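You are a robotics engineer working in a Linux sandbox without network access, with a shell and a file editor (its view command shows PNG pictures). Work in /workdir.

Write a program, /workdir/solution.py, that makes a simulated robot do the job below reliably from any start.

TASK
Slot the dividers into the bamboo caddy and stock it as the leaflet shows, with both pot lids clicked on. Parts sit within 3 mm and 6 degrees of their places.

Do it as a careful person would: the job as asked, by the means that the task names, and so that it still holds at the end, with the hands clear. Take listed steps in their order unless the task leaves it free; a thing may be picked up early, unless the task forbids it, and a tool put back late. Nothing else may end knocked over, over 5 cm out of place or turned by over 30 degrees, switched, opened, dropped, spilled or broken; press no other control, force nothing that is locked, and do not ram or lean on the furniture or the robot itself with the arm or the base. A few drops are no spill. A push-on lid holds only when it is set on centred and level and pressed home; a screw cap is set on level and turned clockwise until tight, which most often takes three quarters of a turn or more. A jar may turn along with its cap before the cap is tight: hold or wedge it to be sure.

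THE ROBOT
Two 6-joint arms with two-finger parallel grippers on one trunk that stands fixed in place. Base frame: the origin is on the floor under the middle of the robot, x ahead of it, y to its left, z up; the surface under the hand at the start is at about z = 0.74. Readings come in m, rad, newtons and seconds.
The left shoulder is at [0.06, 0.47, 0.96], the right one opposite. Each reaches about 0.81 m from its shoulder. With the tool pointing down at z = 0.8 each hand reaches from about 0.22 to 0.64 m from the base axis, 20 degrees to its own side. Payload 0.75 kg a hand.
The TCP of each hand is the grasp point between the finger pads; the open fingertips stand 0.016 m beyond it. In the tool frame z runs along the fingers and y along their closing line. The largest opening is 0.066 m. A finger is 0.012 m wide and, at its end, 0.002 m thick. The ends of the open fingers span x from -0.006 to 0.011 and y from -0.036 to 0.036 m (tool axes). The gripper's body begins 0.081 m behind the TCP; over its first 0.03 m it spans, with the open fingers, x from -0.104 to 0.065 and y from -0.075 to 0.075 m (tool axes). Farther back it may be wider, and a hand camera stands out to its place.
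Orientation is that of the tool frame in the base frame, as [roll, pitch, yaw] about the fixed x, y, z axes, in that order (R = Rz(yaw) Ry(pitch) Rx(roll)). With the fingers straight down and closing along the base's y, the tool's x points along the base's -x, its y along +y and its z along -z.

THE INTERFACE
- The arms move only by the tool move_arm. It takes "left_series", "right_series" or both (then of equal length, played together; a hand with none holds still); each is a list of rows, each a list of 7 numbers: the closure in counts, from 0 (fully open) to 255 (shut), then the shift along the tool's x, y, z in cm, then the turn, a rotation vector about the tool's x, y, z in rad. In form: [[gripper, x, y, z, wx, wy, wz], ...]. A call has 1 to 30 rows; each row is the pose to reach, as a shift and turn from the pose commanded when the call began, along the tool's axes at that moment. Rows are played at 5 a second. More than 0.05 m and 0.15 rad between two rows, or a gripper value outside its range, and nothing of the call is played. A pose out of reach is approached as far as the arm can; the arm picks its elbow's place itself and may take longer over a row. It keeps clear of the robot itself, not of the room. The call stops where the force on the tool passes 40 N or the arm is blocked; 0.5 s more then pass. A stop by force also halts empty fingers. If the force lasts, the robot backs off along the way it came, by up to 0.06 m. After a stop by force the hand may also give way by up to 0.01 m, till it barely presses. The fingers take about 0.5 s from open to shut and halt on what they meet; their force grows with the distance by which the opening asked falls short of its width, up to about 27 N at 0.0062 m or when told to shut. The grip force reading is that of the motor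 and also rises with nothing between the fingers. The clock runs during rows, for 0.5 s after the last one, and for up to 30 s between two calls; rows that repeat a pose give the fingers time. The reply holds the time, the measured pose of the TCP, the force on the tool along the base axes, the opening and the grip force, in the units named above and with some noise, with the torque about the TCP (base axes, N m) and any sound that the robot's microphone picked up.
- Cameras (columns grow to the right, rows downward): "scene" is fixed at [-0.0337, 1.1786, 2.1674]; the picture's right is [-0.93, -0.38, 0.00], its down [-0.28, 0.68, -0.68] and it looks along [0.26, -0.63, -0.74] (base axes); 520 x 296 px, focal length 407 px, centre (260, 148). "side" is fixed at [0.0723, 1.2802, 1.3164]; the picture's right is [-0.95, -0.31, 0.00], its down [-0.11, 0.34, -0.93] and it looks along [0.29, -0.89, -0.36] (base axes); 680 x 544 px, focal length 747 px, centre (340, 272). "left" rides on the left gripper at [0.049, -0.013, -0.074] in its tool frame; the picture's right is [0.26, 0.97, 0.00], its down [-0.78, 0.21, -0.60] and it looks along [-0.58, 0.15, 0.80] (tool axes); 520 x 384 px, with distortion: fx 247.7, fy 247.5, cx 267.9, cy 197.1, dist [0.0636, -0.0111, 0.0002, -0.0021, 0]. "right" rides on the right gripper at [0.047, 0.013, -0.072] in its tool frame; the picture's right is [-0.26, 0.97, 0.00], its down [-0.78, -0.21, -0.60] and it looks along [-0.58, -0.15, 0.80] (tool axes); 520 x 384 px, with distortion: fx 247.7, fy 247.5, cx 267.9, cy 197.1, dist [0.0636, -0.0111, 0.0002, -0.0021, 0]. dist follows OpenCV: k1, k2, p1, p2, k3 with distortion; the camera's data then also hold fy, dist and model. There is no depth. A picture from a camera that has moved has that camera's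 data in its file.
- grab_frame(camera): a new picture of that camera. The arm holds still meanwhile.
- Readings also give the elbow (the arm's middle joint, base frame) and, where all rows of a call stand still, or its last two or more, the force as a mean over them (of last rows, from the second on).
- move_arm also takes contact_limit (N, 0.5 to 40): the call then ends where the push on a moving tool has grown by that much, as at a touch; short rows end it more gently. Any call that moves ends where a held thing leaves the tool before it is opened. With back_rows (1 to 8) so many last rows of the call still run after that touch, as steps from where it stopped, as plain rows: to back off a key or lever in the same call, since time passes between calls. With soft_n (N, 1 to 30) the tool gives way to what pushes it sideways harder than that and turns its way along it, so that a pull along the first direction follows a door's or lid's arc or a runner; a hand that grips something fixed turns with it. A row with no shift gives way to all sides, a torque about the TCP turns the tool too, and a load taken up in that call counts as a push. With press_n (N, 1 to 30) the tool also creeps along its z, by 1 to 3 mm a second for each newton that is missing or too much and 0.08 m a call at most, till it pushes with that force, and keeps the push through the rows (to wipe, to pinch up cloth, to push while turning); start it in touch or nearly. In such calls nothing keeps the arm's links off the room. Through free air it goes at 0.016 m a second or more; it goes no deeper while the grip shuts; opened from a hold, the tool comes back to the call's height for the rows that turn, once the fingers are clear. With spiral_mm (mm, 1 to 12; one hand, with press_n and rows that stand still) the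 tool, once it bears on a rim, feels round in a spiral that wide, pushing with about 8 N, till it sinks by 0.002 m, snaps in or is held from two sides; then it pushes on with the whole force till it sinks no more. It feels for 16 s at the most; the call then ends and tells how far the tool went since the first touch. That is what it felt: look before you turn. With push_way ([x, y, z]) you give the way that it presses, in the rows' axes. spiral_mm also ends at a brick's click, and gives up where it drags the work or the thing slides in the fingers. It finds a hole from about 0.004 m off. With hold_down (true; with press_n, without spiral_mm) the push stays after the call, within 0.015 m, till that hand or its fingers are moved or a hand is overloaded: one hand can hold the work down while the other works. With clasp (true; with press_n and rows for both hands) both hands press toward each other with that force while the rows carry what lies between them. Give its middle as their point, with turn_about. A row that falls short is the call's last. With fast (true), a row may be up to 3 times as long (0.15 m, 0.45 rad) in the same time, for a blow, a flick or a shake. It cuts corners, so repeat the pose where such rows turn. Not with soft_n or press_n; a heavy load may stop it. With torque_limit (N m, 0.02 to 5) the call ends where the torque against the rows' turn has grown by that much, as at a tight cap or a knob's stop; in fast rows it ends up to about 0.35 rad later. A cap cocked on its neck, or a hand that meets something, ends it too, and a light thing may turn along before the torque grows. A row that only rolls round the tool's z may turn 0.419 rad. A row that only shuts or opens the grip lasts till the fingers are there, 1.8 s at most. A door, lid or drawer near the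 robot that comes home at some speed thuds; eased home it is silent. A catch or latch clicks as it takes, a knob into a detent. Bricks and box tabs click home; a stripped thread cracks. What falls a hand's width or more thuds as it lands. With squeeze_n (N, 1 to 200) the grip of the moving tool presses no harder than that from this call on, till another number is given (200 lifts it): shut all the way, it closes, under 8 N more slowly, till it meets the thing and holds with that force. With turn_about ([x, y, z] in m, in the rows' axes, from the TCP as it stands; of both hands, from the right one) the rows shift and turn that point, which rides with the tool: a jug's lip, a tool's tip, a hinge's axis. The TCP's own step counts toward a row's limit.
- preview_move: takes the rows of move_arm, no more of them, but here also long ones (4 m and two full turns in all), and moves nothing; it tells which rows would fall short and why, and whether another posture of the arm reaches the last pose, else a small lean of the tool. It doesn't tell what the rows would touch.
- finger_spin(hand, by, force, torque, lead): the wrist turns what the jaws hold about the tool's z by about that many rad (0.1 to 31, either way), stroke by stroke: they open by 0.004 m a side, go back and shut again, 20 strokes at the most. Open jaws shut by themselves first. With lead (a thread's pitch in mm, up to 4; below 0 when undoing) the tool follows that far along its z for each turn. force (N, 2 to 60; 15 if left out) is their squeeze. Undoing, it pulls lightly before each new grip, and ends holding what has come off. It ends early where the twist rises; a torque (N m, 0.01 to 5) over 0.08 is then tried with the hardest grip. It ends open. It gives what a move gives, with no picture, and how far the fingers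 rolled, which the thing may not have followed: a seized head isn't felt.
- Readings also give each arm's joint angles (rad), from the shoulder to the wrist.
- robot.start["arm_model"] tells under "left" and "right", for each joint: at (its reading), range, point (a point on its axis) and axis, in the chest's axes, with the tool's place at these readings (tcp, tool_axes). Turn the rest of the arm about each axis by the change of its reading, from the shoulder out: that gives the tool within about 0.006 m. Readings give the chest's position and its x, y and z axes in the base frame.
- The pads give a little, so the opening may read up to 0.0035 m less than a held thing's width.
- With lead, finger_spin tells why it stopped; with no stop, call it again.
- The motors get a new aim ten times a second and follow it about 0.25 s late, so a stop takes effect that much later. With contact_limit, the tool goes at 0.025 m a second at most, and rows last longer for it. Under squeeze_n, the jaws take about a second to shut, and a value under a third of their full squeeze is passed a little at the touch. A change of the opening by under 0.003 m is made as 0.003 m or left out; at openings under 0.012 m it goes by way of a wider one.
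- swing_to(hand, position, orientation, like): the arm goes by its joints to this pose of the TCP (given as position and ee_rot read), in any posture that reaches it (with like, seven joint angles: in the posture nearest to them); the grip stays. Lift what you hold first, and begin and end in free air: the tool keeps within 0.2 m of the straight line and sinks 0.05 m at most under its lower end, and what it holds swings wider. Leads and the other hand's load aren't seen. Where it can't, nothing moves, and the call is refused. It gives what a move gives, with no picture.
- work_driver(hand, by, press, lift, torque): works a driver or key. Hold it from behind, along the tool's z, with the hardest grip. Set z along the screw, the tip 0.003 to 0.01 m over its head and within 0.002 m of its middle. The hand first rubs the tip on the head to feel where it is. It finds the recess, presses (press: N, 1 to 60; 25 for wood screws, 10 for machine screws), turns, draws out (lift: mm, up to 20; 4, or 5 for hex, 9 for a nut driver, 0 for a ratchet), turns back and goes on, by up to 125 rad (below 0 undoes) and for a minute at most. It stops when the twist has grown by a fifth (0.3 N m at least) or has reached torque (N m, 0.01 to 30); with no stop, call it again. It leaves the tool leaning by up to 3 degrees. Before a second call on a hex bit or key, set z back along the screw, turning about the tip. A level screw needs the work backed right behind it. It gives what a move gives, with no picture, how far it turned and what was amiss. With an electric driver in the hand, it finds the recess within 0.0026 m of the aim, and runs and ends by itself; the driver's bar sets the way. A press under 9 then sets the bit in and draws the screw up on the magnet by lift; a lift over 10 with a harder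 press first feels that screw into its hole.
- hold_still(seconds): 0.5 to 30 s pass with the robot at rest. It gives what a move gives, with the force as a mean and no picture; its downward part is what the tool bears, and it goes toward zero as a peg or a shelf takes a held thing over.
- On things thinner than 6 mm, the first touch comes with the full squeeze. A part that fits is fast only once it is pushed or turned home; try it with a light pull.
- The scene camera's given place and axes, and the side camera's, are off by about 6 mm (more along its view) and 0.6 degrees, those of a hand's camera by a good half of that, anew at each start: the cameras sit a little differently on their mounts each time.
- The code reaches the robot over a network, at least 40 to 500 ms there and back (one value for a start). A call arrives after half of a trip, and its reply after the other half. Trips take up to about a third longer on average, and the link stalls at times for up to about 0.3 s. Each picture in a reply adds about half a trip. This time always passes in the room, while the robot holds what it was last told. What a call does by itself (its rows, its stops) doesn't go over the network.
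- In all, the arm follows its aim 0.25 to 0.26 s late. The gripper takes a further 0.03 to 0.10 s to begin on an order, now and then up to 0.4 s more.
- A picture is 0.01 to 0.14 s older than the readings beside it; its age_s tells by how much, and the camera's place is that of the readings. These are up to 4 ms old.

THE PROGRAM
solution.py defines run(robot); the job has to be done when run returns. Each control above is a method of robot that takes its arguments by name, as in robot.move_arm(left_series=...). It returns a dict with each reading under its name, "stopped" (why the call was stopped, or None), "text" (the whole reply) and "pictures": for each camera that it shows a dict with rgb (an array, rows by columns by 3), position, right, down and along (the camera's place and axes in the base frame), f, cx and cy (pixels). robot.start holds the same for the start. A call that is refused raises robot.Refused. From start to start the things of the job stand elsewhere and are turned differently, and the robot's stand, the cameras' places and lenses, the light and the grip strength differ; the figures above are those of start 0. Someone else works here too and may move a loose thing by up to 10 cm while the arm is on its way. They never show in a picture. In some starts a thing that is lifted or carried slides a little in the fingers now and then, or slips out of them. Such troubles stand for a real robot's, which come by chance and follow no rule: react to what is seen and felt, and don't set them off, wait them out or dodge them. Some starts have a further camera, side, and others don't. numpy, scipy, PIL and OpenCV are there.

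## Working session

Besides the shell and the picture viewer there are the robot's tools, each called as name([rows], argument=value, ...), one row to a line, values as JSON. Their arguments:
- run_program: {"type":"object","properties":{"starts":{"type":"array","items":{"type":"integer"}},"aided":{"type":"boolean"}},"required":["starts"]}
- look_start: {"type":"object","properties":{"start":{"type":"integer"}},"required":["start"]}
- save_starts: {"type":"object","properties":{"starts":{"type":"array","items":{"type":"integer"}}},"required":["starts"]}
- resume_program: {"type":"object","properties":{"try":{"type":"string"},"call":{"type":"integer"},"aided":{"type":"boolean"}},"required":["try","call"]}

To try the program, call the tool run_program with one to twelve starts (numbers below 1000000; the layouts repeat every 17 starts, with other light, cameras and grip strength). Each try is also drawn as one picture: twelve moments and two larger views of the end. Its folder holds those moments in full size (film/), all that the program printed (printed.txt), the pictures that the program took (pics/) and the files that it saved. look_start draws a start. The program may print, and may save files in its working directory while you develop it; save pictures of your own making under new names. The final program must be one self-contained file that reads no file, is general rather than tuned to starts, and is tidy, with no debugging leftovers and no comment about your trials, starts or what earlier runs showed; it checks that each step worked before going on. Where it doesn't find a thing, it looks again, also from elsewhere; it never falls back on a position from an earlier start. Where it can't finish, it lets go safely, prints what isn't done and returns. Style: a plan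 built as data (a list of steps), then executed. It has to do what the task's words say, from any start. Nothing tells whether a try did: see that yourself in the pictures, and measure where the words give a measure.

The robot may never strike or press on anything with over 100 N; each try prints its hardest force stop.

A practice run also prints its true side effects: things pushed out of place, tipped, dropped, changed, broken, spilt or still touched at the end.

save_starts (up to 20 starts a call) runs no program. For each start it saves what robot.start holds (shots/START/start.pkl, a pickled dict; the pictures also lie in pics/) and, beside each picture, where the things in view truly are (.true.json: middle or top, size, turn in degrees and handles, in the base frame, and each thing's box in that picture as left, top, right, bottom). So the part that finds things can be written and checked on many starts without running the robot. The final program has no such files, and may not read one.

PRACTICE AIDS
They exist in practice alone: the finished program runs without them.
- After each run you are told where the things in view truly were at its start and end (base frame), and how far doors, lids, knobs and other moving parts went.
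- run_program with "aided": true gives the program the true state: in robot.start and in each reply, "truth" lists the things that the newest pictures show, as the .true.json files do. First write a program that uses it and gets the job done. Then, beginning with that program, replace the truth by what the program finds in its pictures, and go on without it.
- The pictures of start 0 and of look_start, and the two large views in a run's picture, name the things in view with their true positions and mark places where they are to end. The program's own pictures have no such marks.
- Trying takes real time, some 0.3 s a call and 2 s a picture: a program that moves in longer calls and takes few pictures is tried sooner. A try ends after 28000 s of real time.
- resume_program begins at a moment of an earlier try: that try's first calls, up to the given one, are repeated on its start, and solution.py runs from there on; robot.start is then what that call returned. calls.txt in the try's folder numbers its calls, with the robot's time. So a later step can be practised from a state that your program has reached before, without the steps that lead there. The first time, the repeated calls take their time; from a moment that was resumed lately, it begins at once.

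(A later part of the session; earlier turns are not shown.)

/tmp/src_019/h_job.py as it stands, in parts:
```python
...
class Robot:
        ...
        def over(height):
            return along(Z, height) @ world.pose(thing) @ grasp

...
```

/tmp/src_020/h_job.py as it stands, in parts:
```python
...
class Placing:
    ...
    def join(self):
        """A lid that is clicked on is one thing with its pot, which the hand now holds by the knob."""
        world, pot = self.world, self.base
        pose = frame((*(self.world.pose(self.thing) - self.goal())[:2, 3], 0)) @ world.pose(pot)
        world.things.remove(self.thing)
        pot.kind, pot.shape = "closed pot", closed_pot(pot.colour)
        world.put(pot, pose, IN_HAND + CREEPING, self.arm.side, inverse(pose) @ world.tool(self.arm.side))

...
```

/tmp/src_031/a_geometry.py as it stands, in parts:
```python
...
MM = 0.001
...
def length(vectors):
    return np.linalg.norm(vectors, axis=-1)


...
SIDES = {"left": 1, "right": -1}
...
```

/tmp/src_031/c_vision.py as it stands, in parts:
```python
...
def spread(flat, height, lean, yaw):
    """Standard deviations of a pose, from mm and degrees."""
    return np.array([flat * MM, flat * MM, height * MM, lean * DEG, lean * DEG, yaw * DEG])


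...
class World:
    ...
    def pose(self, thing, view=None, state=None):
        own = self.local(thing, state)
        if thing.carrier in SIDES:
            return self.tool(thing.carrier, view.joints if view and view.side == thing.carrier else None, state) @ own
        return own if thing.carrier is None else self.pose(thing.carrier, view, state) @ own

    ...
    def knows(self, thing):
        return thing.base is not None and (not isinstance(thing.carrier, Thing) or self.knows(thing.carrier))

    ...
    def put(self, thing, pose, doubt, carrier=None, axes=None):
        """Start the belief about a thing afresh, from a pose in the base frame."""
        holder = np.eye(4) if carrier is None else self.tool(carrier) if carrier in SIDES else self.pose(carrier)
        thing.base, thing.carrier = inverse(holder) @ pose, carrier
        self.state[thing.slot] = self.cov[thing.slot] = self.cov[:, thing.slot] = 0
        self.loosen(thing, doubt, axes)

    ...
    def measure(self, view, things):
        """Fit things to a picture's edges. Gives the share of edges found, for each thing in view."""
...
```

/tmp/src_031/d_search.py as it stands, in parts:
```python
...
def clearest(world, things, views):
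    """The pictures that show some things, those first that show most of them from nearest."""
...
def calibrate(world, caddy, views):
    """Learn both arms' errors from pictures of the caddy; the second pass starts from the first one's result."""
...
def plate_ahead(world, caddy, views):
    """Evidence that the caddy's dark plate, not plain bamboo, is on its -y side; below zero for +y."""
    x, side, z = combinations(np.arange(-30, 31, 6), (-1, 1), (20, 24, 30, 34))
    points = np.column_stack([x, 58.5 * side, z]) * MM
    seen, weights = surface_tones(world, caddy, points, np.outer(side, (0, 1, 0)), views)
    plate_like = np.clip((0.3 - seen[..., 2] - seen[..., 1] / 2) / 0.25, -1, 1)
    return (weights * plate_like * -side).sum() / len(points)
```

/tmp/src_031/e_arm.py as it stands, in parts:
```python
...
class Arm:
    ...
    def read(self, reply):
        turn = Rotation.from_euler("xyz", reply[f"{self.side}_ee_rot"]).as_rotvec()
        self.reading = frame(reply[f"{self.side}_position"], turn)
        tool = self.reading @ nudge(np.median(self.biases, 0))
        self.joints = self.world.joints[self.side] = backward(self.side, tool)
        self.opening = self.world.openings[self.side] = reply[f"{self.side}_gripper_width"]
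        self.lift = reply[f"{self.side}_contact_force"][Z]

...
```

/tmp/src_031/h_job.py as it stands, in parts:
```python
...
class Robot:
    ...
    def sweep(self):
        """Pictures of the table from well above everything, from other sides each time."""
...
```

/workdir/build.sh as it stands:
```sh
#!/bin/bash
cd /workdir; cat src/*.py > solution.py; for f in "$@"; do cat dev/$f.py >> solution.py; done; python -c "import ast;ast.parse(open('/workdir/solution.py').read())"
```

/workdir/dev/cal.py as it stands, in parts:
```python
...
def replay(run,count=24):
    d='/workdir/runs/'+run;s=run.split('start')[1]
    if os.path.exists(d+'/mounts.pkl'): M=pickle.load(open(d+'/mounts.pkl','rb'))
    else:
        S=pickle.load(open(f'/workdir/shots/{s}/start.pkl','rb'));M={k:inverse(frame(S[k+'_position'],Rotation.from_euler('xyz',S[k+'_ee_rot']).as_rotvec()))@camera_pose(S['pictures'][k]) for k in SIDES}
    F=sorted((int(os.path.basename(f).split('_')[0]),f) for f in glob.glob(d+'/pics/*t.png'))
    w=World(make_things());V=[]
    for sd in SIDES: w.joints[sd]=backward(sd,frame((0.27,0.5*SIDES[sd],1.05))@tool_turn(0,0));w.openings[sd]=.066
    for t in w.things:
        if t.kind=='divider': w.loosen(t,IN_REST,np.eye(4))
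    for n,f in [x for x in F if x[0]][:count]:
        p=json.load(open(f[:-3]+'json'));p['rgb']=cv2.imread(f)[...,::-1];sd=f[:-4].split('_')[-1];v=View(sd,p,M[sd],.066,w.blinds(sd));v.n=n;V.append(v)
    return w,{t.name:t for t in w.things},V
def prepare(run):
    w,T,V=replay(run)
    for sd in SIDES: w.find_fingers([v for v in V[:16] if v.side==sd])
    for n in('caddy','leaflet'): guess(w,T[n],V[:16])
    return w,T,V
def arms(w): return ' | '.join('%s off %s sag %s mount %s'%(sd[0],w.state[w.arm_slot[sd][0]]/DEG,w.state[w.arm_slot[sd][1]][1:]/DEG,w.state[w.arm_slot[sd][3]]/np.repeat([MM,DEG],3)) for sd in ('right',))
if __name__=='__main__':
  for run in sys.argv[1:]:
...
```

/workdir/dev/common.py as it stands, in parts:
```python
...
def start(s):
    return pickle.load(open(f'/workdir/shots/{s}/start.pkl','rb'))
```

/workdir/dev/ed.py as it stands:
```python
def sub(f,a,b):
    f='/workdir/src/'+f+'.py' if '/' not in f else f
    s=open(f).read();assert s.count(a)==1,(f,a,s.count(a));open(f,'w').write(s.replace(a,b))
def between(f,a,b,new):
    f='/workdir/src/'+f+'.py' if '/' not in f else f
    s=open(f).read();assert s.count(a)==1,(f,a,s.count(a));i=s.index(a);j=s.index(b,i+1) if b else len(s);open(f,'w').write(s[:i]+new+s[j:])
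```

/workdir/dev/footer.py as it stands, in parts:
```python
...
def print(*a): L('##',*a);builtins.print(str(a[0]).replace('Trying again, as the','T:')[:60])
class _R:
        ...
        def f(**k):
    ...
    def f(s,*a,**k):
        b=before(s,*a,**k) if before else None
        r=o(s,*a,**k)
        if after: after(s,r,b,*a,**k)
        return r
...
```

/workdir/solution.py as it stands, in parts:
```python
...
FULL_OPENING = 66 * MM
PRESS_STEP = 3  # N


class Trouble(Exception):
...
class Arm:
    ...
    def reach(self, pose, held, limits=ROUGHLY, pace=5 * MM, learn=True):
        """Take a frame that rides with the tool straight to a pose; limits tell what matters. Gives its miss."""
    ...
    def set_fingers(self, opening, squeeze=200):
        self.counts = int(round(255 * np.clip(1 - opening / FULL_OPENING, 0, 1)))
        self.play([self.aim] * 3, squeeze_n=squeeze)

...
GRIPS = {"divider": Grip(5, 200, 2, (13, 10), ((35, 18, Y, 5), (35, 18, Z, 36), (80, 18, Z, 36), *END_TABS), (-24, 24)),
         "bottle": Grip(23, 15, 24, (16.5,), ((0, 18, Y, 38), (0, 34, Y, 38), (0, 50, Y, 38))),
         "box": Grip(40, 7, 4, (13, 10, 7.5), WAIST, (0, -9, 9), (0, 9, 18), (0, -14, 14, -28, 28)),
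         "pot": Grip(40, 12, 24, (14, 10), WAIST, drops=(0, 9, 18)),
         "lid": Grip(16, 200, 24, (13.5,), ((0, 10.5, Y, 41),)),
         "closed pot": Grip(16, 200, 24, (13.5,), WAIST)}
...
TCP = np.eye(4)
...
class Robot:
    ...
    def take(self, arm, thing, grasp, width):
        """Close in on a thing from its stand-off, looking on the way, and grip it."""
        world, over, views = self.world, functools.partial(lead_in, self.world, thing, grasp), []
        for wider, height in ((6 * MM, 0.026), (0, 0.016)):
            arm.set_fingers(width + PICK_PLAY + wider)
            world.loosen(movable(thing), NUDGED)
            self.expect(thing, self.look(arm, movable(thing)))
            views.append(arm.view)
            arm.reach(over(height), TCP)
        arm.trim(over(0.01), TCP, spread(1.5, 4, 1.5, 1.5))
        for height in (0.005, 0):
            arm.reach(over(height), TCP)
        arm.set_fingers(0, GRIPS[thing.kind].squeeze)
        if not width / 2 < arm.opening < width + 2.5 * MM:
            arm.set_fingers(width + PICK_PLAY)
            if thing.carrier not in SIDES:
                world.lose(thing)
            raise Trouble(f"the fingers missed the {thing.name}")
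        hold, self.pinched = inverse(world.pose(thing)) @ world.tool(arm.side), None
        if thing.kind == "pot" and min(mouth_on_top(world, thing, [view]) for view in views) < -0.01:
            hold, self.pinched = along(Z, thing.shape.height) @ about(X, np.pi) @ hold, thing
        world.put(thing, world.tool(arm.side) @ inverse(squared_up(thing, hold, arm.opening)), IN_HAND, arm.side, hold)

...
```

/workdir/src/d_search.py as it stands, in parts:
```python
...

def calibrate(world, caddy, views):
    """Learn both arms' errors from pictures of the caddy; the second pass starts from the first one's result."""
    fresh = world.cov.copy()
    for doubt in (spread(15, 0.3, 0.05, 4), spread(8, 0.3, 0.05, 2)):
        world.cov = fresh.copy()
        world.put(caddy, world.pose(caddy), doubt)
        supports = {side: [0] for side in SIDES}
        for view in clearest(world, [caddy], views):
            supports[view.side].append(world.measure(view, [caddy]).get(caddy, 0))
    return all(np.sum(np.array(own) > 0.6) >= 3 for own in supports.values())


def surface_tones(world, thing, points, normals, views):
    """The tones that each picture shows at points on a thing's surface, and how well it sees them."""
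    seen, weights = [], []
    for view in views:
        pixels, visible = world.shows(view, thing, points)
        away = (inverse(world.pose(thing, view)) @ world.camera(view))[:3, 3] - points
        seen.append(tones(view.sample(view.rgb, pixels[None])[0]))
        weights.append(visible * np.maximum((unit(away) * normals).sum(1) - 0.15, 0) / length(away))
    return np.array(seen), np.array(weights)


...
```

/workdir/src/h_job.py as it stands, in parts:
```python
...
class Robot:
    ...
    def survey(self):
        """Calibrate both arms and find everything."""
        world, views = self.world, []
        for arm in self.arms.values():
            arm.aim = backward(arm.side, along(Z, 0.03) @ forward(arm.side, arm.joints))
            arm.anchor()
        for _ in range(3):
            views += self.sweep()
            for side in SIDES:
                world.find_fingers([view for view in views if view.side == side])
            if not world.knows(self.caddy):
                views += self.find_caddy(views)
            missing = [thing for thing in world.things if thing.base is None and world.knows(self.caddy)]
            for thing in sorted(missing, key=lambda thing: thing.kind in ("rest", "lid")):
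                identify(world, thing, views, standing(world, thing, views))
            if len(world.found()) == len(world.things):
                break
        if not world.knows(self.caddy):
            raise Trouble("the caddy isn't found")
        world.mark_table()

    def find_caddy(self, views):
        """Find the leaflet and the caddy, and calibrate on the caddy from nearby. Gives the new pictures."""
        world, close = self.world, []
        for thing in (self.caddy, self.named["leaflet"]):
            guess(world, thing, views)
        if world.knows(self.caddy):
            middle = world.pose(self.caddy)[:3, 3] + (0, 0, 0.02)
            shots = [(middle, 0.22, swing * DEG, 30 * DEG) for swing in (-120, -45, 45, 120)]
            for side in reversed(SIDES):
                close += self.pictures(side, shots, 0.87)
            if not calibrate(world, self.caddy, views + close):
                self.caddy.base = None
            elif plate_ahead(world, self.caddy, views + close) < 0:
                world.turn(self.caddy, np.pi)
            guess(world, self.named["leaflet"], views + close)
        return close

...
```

View /workdir/pics/a.png

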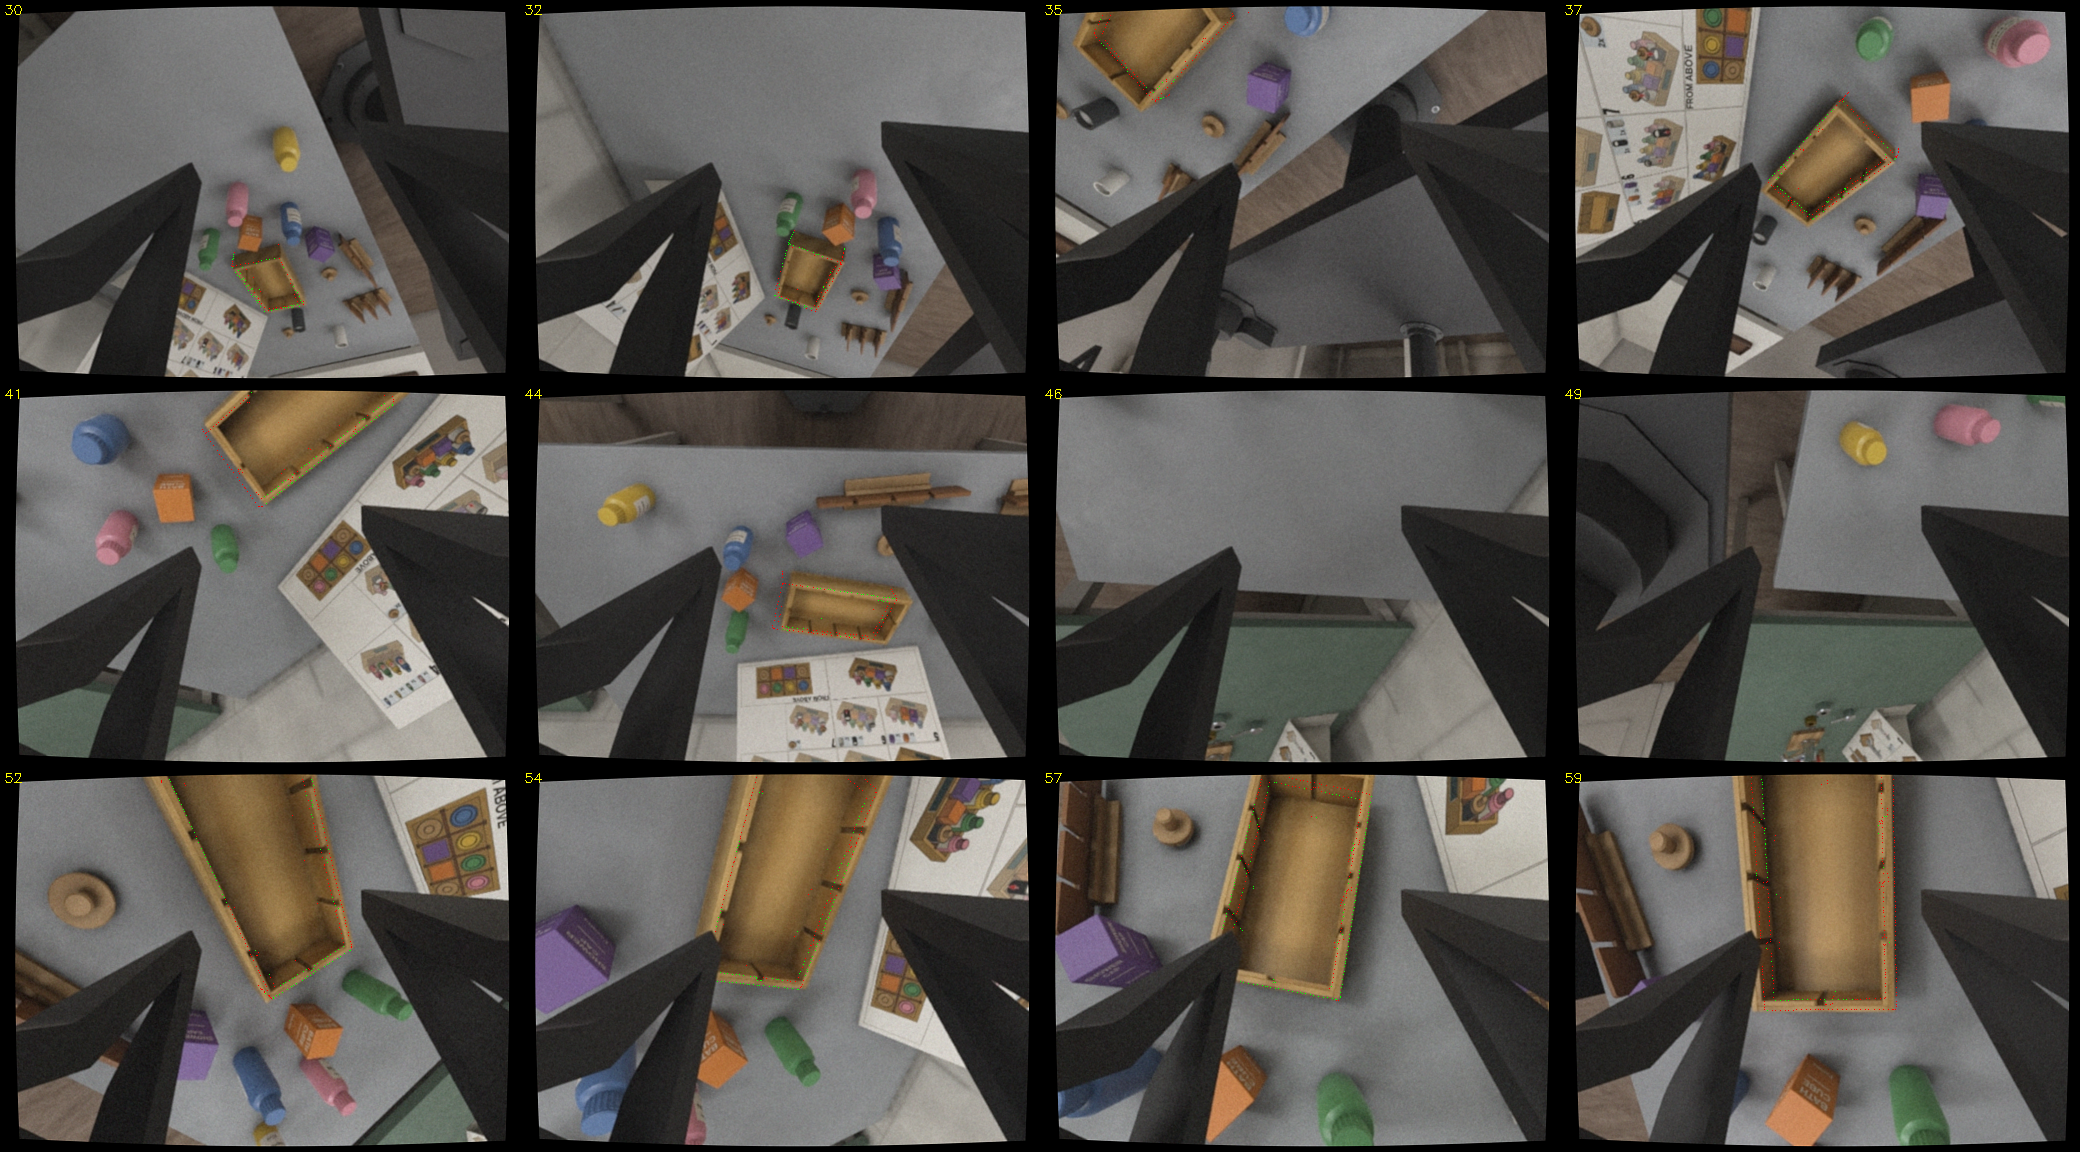

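save_starts(starts=[103,104,106,107,109,110,111,112,113,114,115,117,118,3011,4025,5038,6054,7069,8083])

```text
shots/103: start.pkl, pics/000_scene.true.json, pics/000_right.true.json, pics/000_left.true.json, pics/000_side.true.json
shots/104: start.pkl, pics/000_scene.true.json, pics/000_right.true.json, pics/000_left.true.json, pics/000_side.true.json
shots/106: start.pkl, pics/000_scene.true.json, pics/000_right.true.json, pics/000_left.true.json, pics/000_side.true.json
shots/107: start.pkl, pics/000_scene.true.json, pics/000_right.true.json, pics/000_left.true.json, pics/000_side.true.json
shots/109: start.pkl, pics/000_scene.true.json, pics/000_right.true.json, pics/000_left.true.json, pics/000_side.true.json
shots/110: start.pkl, pics/000_scene.true.json, pics/000_right.true.json, pics/000_left.true.json, pics/000_side.true.json
shots/111: start.pkl, pics/000_scene.true.json, pics/000_right.true.json, pics/000_left.true.json, pics/000_side.true.json
shots/112: start.pkl, pics/000_scene.true.json, pics/000_right.true.json, pics/000_left.true.json, pics/000_side.true.json
shots/113: start.pkl, pics/000_scene.true.json, pics/000_right.true.json, pics/000_left.true.json, pics/000_side.true.json
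shots/114: start.pkl, pics/000_scene.true.json, pics/000_right.true.json, pics/000_left.true.json, pics/000_side.true.json
shots/115: start.pkl, pics/000_scene.true.json, pics/000_right.true.json, pics/000_left.true.json, pics/000_side.true.json
shots/117: start.pkl, pics/000_scene.true.json, pics/000_right.true.json, pics/000_left.true.json, pics/000_side.true.json
shots/118: start.pkl, pics/000_scene.true.json, pics/000_right.true.json, pics/000_left.true.json, pics/000_side.true.json
shots/3011: start.pkl, pics/000_scene.true.json, pics/000_right.true.json, pics/000_left.true.json, pics/000_side.true.json
shots/4025: start.pkl, pics/000_scene.true.json, pics/000_right.true.json, pics/000_left.true.json, pics/000_side.true.json
shots/5038: start.pkl, pics/000_scene.true.json, pics/000_right.true.json, pics/000_left.true.json, pics/000_side.true.json
shots/6054: start.pkl, pics/000_scene.true.json, pics/000_right.true.json, pics/000_left.true.json, pics/000_side.true.json
shots/7069: start.pkl, pics/000_scene.true.json, pics/000_right.true.json, pics/000_left.true.json, pics/000_side.true.json
shots/8083: start.pkl, pics/000_scene.true.json, pics/000_right.true.json, pics/000_left.true.json, pics/000_side.true.json
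```

```bash
cd /workdir && cat > dev/cal2.py <<'E'
from cal import *
def runs():
    R={}
    for d in sorted(glob.glob('/workdir/runs/0[123]*/pics')):
        r=d.split('/')[3];s=r.split('start')[1]
        if r[:3] in('033','034','035') or not glob.glob(d+'/00[5-9]_left.png'): continue
        if os.path.exists(d[:-4]+'mounts.pkl') or os.path.exists(f'/workdir/shots/{s}/start.pkl'): R[s]=r
    return list(R.values())
if __name__=='__main__':
  for run in runs()[int(sys.argv[1])::2]:
    w,T,V=prepare(run);c=T['caddy'];f=c.base,w.state.copy(),w.cov.copy();V=clearest(w,[c],V);o=[];t0=time.process_time();P=[]
    for k in range(4):
        c.base,w.state=f[0],f[1].copy()
        for doubt in (spread(15, 0.3, 0.05, 4), spread(8, 0.3, 0.05, 2)):
            w.cov=f[2].copy();w.put(c,w.pose(c),doubt);S={s:[] for s in SIDES}
            for v in V[k:]+V[:k]: S[v.side].append(w.measure(v,[c]).get(c,0))
        o.append((min(np.mean(x) for x in S.values()),w.pose(c)[:2,3]))
    b=max(o,key=lambda x:x[0])[1]
    print(run[9:],' '.join('%d/%.0f'%(100*s,length(p-b)/MM) for s,p in o),'cpu %d'%((time.process_time()-t0)/4),end=' | ',flush=True)
E
cd dev; (OMP_NUM_THREADS=1 timeout 570 python cal2.py 0 > /tmp/a.txt 2>&1 &  OMP_NUM_THREADS=1 timeout 570 python cal2.py 1 > /tmp/b.txt 2>&1; wait); cat /tmp/a.txt; echo; cat /tmp/b.txt
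```

```text
2 95/0 95/0 96/0 96/0 cpu 1 | 11 94/0 94/0 94/0 94/0 cpu 1 | 16 93/0 93/0 93/0 93/0 cpu 1 | 40 81/6 95/0 95/0 95/0 cpu 1 | 42 91/0 91/0 91/0 91/0 cpu 1 | 47 96/0 96/0 96/0 96/0 cpu 1 | 44 93/0 93/0 92/0 93/0 cpu 1 | 57 94/1 94/0 94/0 94/0 cpu 1 | 66 90/0 90/1 90/0 89/0 cpu 1 | 3 47/21 95/1 95/0 95/2 cpu 1 | 60 91/0 91/0 91/0 91/0 cpu 1 | 104 96/0 96/0 96/0 96/0 cpu 1 | 106 96/0 96/0 96/0 96/0 cpu 1 | 109 95/0 95/0 95/0 95/0 cpu 1 | 111 95/0 95/0 95/0 94/0 cpu 1 | 113 94/0 94/0 95/0 95/0 cpu 1 | 115 95/0 95/0 95/0 95/0 cpu 1 | 118 91/0 91/0 91/0 92/0 cpu 1 | 4025 96/0 96/0 96/0 96/0 cpu 1 | 6054 96/0 96/0 96/0 96/0 cpu 1 | 8083 92/0 92/0 92/0 92/0 cpu 1 | 108 93/1 93/0 93/0 93/0 cpu 1 | 
5 92/0 93/0 92/1 92/2 cpu 1 | 14 94/0 94/0 94/0 94/0 cpu 1 | 38 95/0 95/0 95/0 95/0 cpu 1 | 41 94/0 94/0 94/0 94/0 cpu 1 | 43 89/0 89/0 89/0 82/6 cpu 1 | 54 42/29 80/11 93/0 93/0 cpu 1 | 55 94/0 94/0 94/0 94/0 cpu 1 | 64 96/0 96/0 95/0 95/0 cpu 1 | 71 65/9 94/1 94/0 94/0 cpu 1 | 9 93/0 93/0 93/0 93/0 cpu 1 | 103 93/1 93/0 44/15 88/2 cpu 1 | 105 50/11 94/0 40/32 94/0 cpu 1 | 107 92/0 92/0 92/0 92/0 cpu 1 | 110 93/0 93/0 93/0 93/0 cpu 1 | 112 93/0 92/0 92/0 93/0 cpu 1 | 114 93/0 93/0 93/0 93/0 cpu 1 | 117 95/0 95/0 92/3 94/0 cpu 1 | 3011 95/0 95/0 95/0 95/0 cpu 1 | 5038 94/1 94/0 87/4 94/0 cpu 1 | 7069 95/0 95/0 95/0 95/0 cpu 1 | 102 93/0 93/0 93/0 93/0 cpu 1 | 116 95/0 95/0 95/0 95/0 cpu 1 | 
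```

```bash
cd /workdir/dev && python - <<'E'
from ed import *
between('d_search','def calibrate(world, caddy, views):','def surface_tones','''def calibrate(world, caddy, views):
    """Learn both arms' errors from pictures of the caddy; unless those of both bear that out, the caddy is lost.

    A wrong first fit misleads all later ones, so several pictures get a turn at going first, for two passes each.
    """
    views, rough, state, cov = clearest(world, [caddy], views), world.pose(caddy), world.state, world.cov
    best, enough = (None, state, cov), 0.75
    for first in range(8):
        caddy.base, world.state = rough, state.copy()
        for doubt in (spread(15, 0.3, 0.05, 4), spread(8, 0.3, 0.05, 2)):
            world.cov = cov.copy()
            world.put(caddy, world.pose(caddy), doubt)
            supports = {side: [] for side in SIDES}
            for view in views[first:] + views[:first]:
                supports[view.side].append(world.measure(view, [caddy]).get(caddy, 0))
        score = min(sum(own) / max(len(own), 4) for own in supports.values())
        if score > enough:
            best, enough = (caddy.base, world.state, world.cov), score
    caddy.base, world.state, world.cov = best


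''')
sub('h_job','''            if not calibrate(world, self.caddy, views + close):
                self.caddy.base = None
            elif plate_ahead(world, self.caddy, views + close) < 0:
''','''            calibrate(world, self.caddy, views + close)
            if world.knows(self.caddy) and plate_ahead(world, self.caddy, views + close) < 0:
''')
sub('h_job','''            views += self.sweep()
            for side in SIDES:''','''            views = (views if world.knows(self.caddy) else []) + self.sweep()
            for side in SIDES:''')
E
python - <<'E'
import glob,re,numpy as np
A=[]
for f in glob.glob('/workdir/runs/0[23]*/log.txt'):
    L=open(f).read().split('\n');p=''
    for i,l in enumerate(L):
        if l.startswith(('PICK','HANDOVER')): p=l
        if l.startswith('PLACE'): p=''
        if 'fingers ->' in l and 'reach' in L[i-1] and 'reach' in L[i-2] and p:
            z=[int(x.split('F [')[1].strip(']').split()[2]) for x in (L[i-2],L[i-1])];A.append((z[1],z[1]-z[0],f.split('/')[3],p[:50]))
A.sort(reverse=True);print(len(A),np.percentile([a[0] for a in A],[50,90,99]),np.percentile([a[1] for a in A],[1,50,90,99]))
for a in A[:12]:print(a)
print();A.sort(key=lambda a:-a[1])
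for a in A[:12]:print(a)
E
cat > cal3.py <<'E'
from cal2 import *
for run in runs()[int(sys.argv[1])::2]:
    w,T,V=prepare(run);c=T['caddy'];t0=time.process_time();calibrate(w,c,V);t=time.process_time()-t0
    S={s:[] for s in SIDES}
    for v in clearest(w,[c],V): S[v.side].append(w.measure(v,[c]).get(c,0))
    print(run[9:],'%d'%(100*min(np.mean(x) for x in S.values())),'plate %.1f'%abs(plate_ahead(w,c,V)),'%ds'%t,end=' | ',flush=True)
E
(OMP_NUM_THREADS=1 timeout 570 python cal3.py 0 > /tmp/a.txt 2>&1 &  OMP_NUM_THREADS=1 timeout 570 python cal3.py 1 > /tmp/b.txt 2>&1; wait); cat /tmp/a.txt; echo; cat /tmp/b.txt
```

```text
778 [ 5.    6.   11.23] [-3.  0.  2. 12.]
(28, 1, '036_start102', 'PICK long divider right tilt 90 v [81.5 12.0 18.0]')
(25, 17, '036_start108', 'PICK long divider right tilt 90 v [-78.5 12.0 18.0')
(22, -2, '036_start105', 'PICK short divider 2 right tilt 90 ^ [-30.5 12.0 7')
(13, 7, '036_start116', 'PICK short divider 2 left tilt 90 ^ [30.5 12.0 7.5')
(12, 7, '036_start105', 'PICK long divider left tilt 90 v [-81.5 -12.0 18.0')
(12, 7, '023_start5', 'PICK long divider left tilt 90 v [33.5 12.0 18.0] ')
(12, 6, '036_start105', 'PICK short divider 3 left tilt 90 ^ [30.5 12.0 7.5')
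(12, 6, '035_start2047', 'PICK long divider right tilt 105 ^ [81.5 11.2 22.4')
(11, 6, '036_start116', 'PICK short divider 3 left tilt 90 ^ [-30.5 12.0 7.')
(10, 16, '024_start38', 'PICK shower cap box right tilt 30 ^ [0.0 7.6 69.4]')
(10, 5, '036_start105', 'PICK long divider left tilt 90 v [-81.5 -12.0 18.0')
(10, 5, '036_start102', 'PICK short divider 2 right tilt 90 ^ [-30.5 12.0 7')

(25, 17, '036_start108', 'PICK long divider right tilt 90 v [-78.5 12.0 18.0')
(10, 16, '024_start38', 'PICK shower cap box right tilt 30 ^ [0.0 7.6 69.4]')
(7, 16, '020_start32', 'PICK lid 1 left tilt 30 ^ [-2.9 -5.1 31.4] call 81')
(7, 14, '020_start32', 'PICK lid 2 right tilt 37 ^ [-5.1 -5.1 30.9] call 7')
(6, 14, '020_start20', 'PICK swab pot right tilt 37 v [7.3 -4.2 62.2] call')
(8, 12, '020_start21', 'PICK bath cube box left tilt 30 v [17.4 -0.0 70.9]')
(7, 12, '020_start20', 'PICK conditioner right tilt 22 ^ [-0.9 -3.4 90.6] ')
(5, 12, '020_start29', 'PICK short divider 2 left tilt 30 ^ [-30.0 0.0 39.')
(5, 12, '020_start29', 'PICK lid 2 left tilt 12 ^ [-1.1 -1.9 31.4] call 89')
(5, 12, '020_start21', 'PICK short divider 1 right tilt 22 v [-28.7 0.0 41')
(5, 12, '020_start20', 'PICK lid 1 right tilt 22 ^ [-0.0 -4.2 31.6] call 8')
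(4, 12, '020_start29', 'PICK shower cap box left tilt 44 v [-4.8 19.3 64.8')
2 96 plate 0.9 11s | 11 94 plate 0.9 11s | 16 93 plate 1.3 12s | 40 94 plate 1.0 11s | 42 90 plate 4.3 11s | 47 96 plate 1.4 11s | 44 92 plate 1.0 11s | 57 94 plate 0.7 12s | 66 90 plate 3.5 12s | 3 95 plate 1.6 12s | 60 91 plate 0.8 11s | 104 95 plate 0.7 11s | 106 96 plate 2.2 11s | 109 95 plate 4.5 12s | 111 95 plate 0.6 11s | 113 94 plate 0.6 11s | 115 95 plate 1.6 11s | 118 92 plate 1.7 11s | 4025 96 plate 1.4 11s | 6054 96 plate 0.7 11s | 8083 91 plate 4.1 11s | 108 93 plate 0.7 11s | 
5 93 plate 1.0 11s | 14 94 plate 0.8 11s | 38 95 plate 2.2 11s | 41 94 plate 4.4 12s | 43 89 plate 1.2 11s | 54 93 plate 1.7 11s | 55 94 plate 2.1 11s | 64 95 plate 1.5 11s | 71 94 plate 1.5 12s | 9 93 plate 0.9 11s | 103 93 plate 0.7 11s | 105 94 plate 1.6 11s | 107 92 plate 1.0 12s | 110 92 plate 4.6 11s | 112 93 plate 1.0 11s | 114 93 plate 1.5 12s | 117 95 plate 3.8 12s | 3011 95 plate 0.8 11s | 5038 94 plate 0.7 11s | 7069 95 plate 0.5 10s | 102 93 plate 1.6 11s | 116 95 plate 0.7 10s | 
```

```bash
cd /workdir && grep -A10 -F "PICK long divider right tilt 90 v [81.5" runs/036_start102/log.txt | cut -c1-150; grep -B1 -F "PICK long divider right tilt 90 v [81.5" runs/036_start102/log.txt | head -1; grep -h "text:" runs/036_start10[28]/log.txt runs/036_start116/log.txt runs/035*/log.txt | cut -c1-80 | sort | uniq -c; for s in 102 108 116; do grep -A10 "PICK.*divider.*tilt \(9\|1[0-9][0-9]\|7\)" runs/036_start$s/log.txt | grep -B2 "fingers ->" | sed 's/.*F \[/[/' | tr -d '\n' | sed 's/--/\n/g'; echo; done
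```

```text
PICK long divider right tilt 90 v [81.5 12.0 18.0] call 96 t 226.9
  look 3 r longd=100 | err [-2.6 1.5 0.1] tilt 90 z [0.0 5.0]
    reach z=39.9 [0.0 2.7 13.0 -0.0 0.2 -0.6] F [2 4 6]
  look 4 r longd=100 showergel=28 | err [-2.8 1.5 0.2] tilt 90 z [0.0 5.0]
    reach z=30.1 [0.9 0.6 4.2 0.3 -0.1 -0.3] F [ 5  3 -2]
    trim 0
    reach z=19.1 [0.4 2.6 3.4 -0.5 -0.1 -0.5] F [-3 -1 27]
    reach z=14.1 [0.3 2.2 -1.6 -0.2 -0.0 -0.5] F [-8 -6 28]
    fingers -> 34.9 33.0
HANDOVER long divider call 108
    reach z=35.5 [-0.4 -6.4 10.8 1.1 -0.1 -0.0] F [  6   7 -10]
  found [301.5 -181.3 741.8] call 96
      1    text: stopped in row 1 (right hand): the force on the tool passed its limit a
[-3 -1 27][-8 -6 28]    fingers -> 34.9 33.0
[-2 -6  6][-4 -6  9]    fingers -> 47.7 32.9
[-2 -1  5][-4 -7 10]    fingers -> 47.7 32.3
[-1  0  4][-16   2   8]    fingers -> 47.7 32.9
[3 2 8][ 2 -2 25]    fingers -> 34.8 32.7
[-2  2  5][-4  4  7]    fingers -> 47.6 33.5
[-11   8   8][1 0 6]    fingers -> 47.6 33.6
[-7 -1  4][-6 -2  6]    fingers -> 47.6 33.5
[-13   4   3][-11   2   7]    fingers -> 34.8 33.6
[1 0 5][-1  0 11]    fingers -> 47.7 33.2
[-2 -1  6][-8 -2 13]    fingers -> 47.7 32.6
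[-8  1  5][-13   2   9]    fingers -> 47.7 33.0
```

```bash
cd /workdir/dev && python - <<'E'
from ed import *
sub('h_job','''            arm.reach(over(height), TCP)
        arm.set_fingers(0, GRIPS[thing.kind].squeeze)
''','''            arm.reach(over(height), TCP)
        if arm.lift > BEARING:
            arm.reach(over(0.003), TCP, learn=False)
        arm.set_fingers(0, GRIPS[thing.kind].squeeze)
''')
sub('e_arm','PRESS_STEP = 3  # N\n','PRESS_STEP = 3  # N\nBEARING = 18    # N upward: more than friction explains, so the fingertips press on something\n')
E
cd .. && ./build.sh && awk 'length>120{print FILENAME": "FNR}' solution.py; diff -r /tmp/src_031 src | grep -c '^[<>]'
```

```text
69
```

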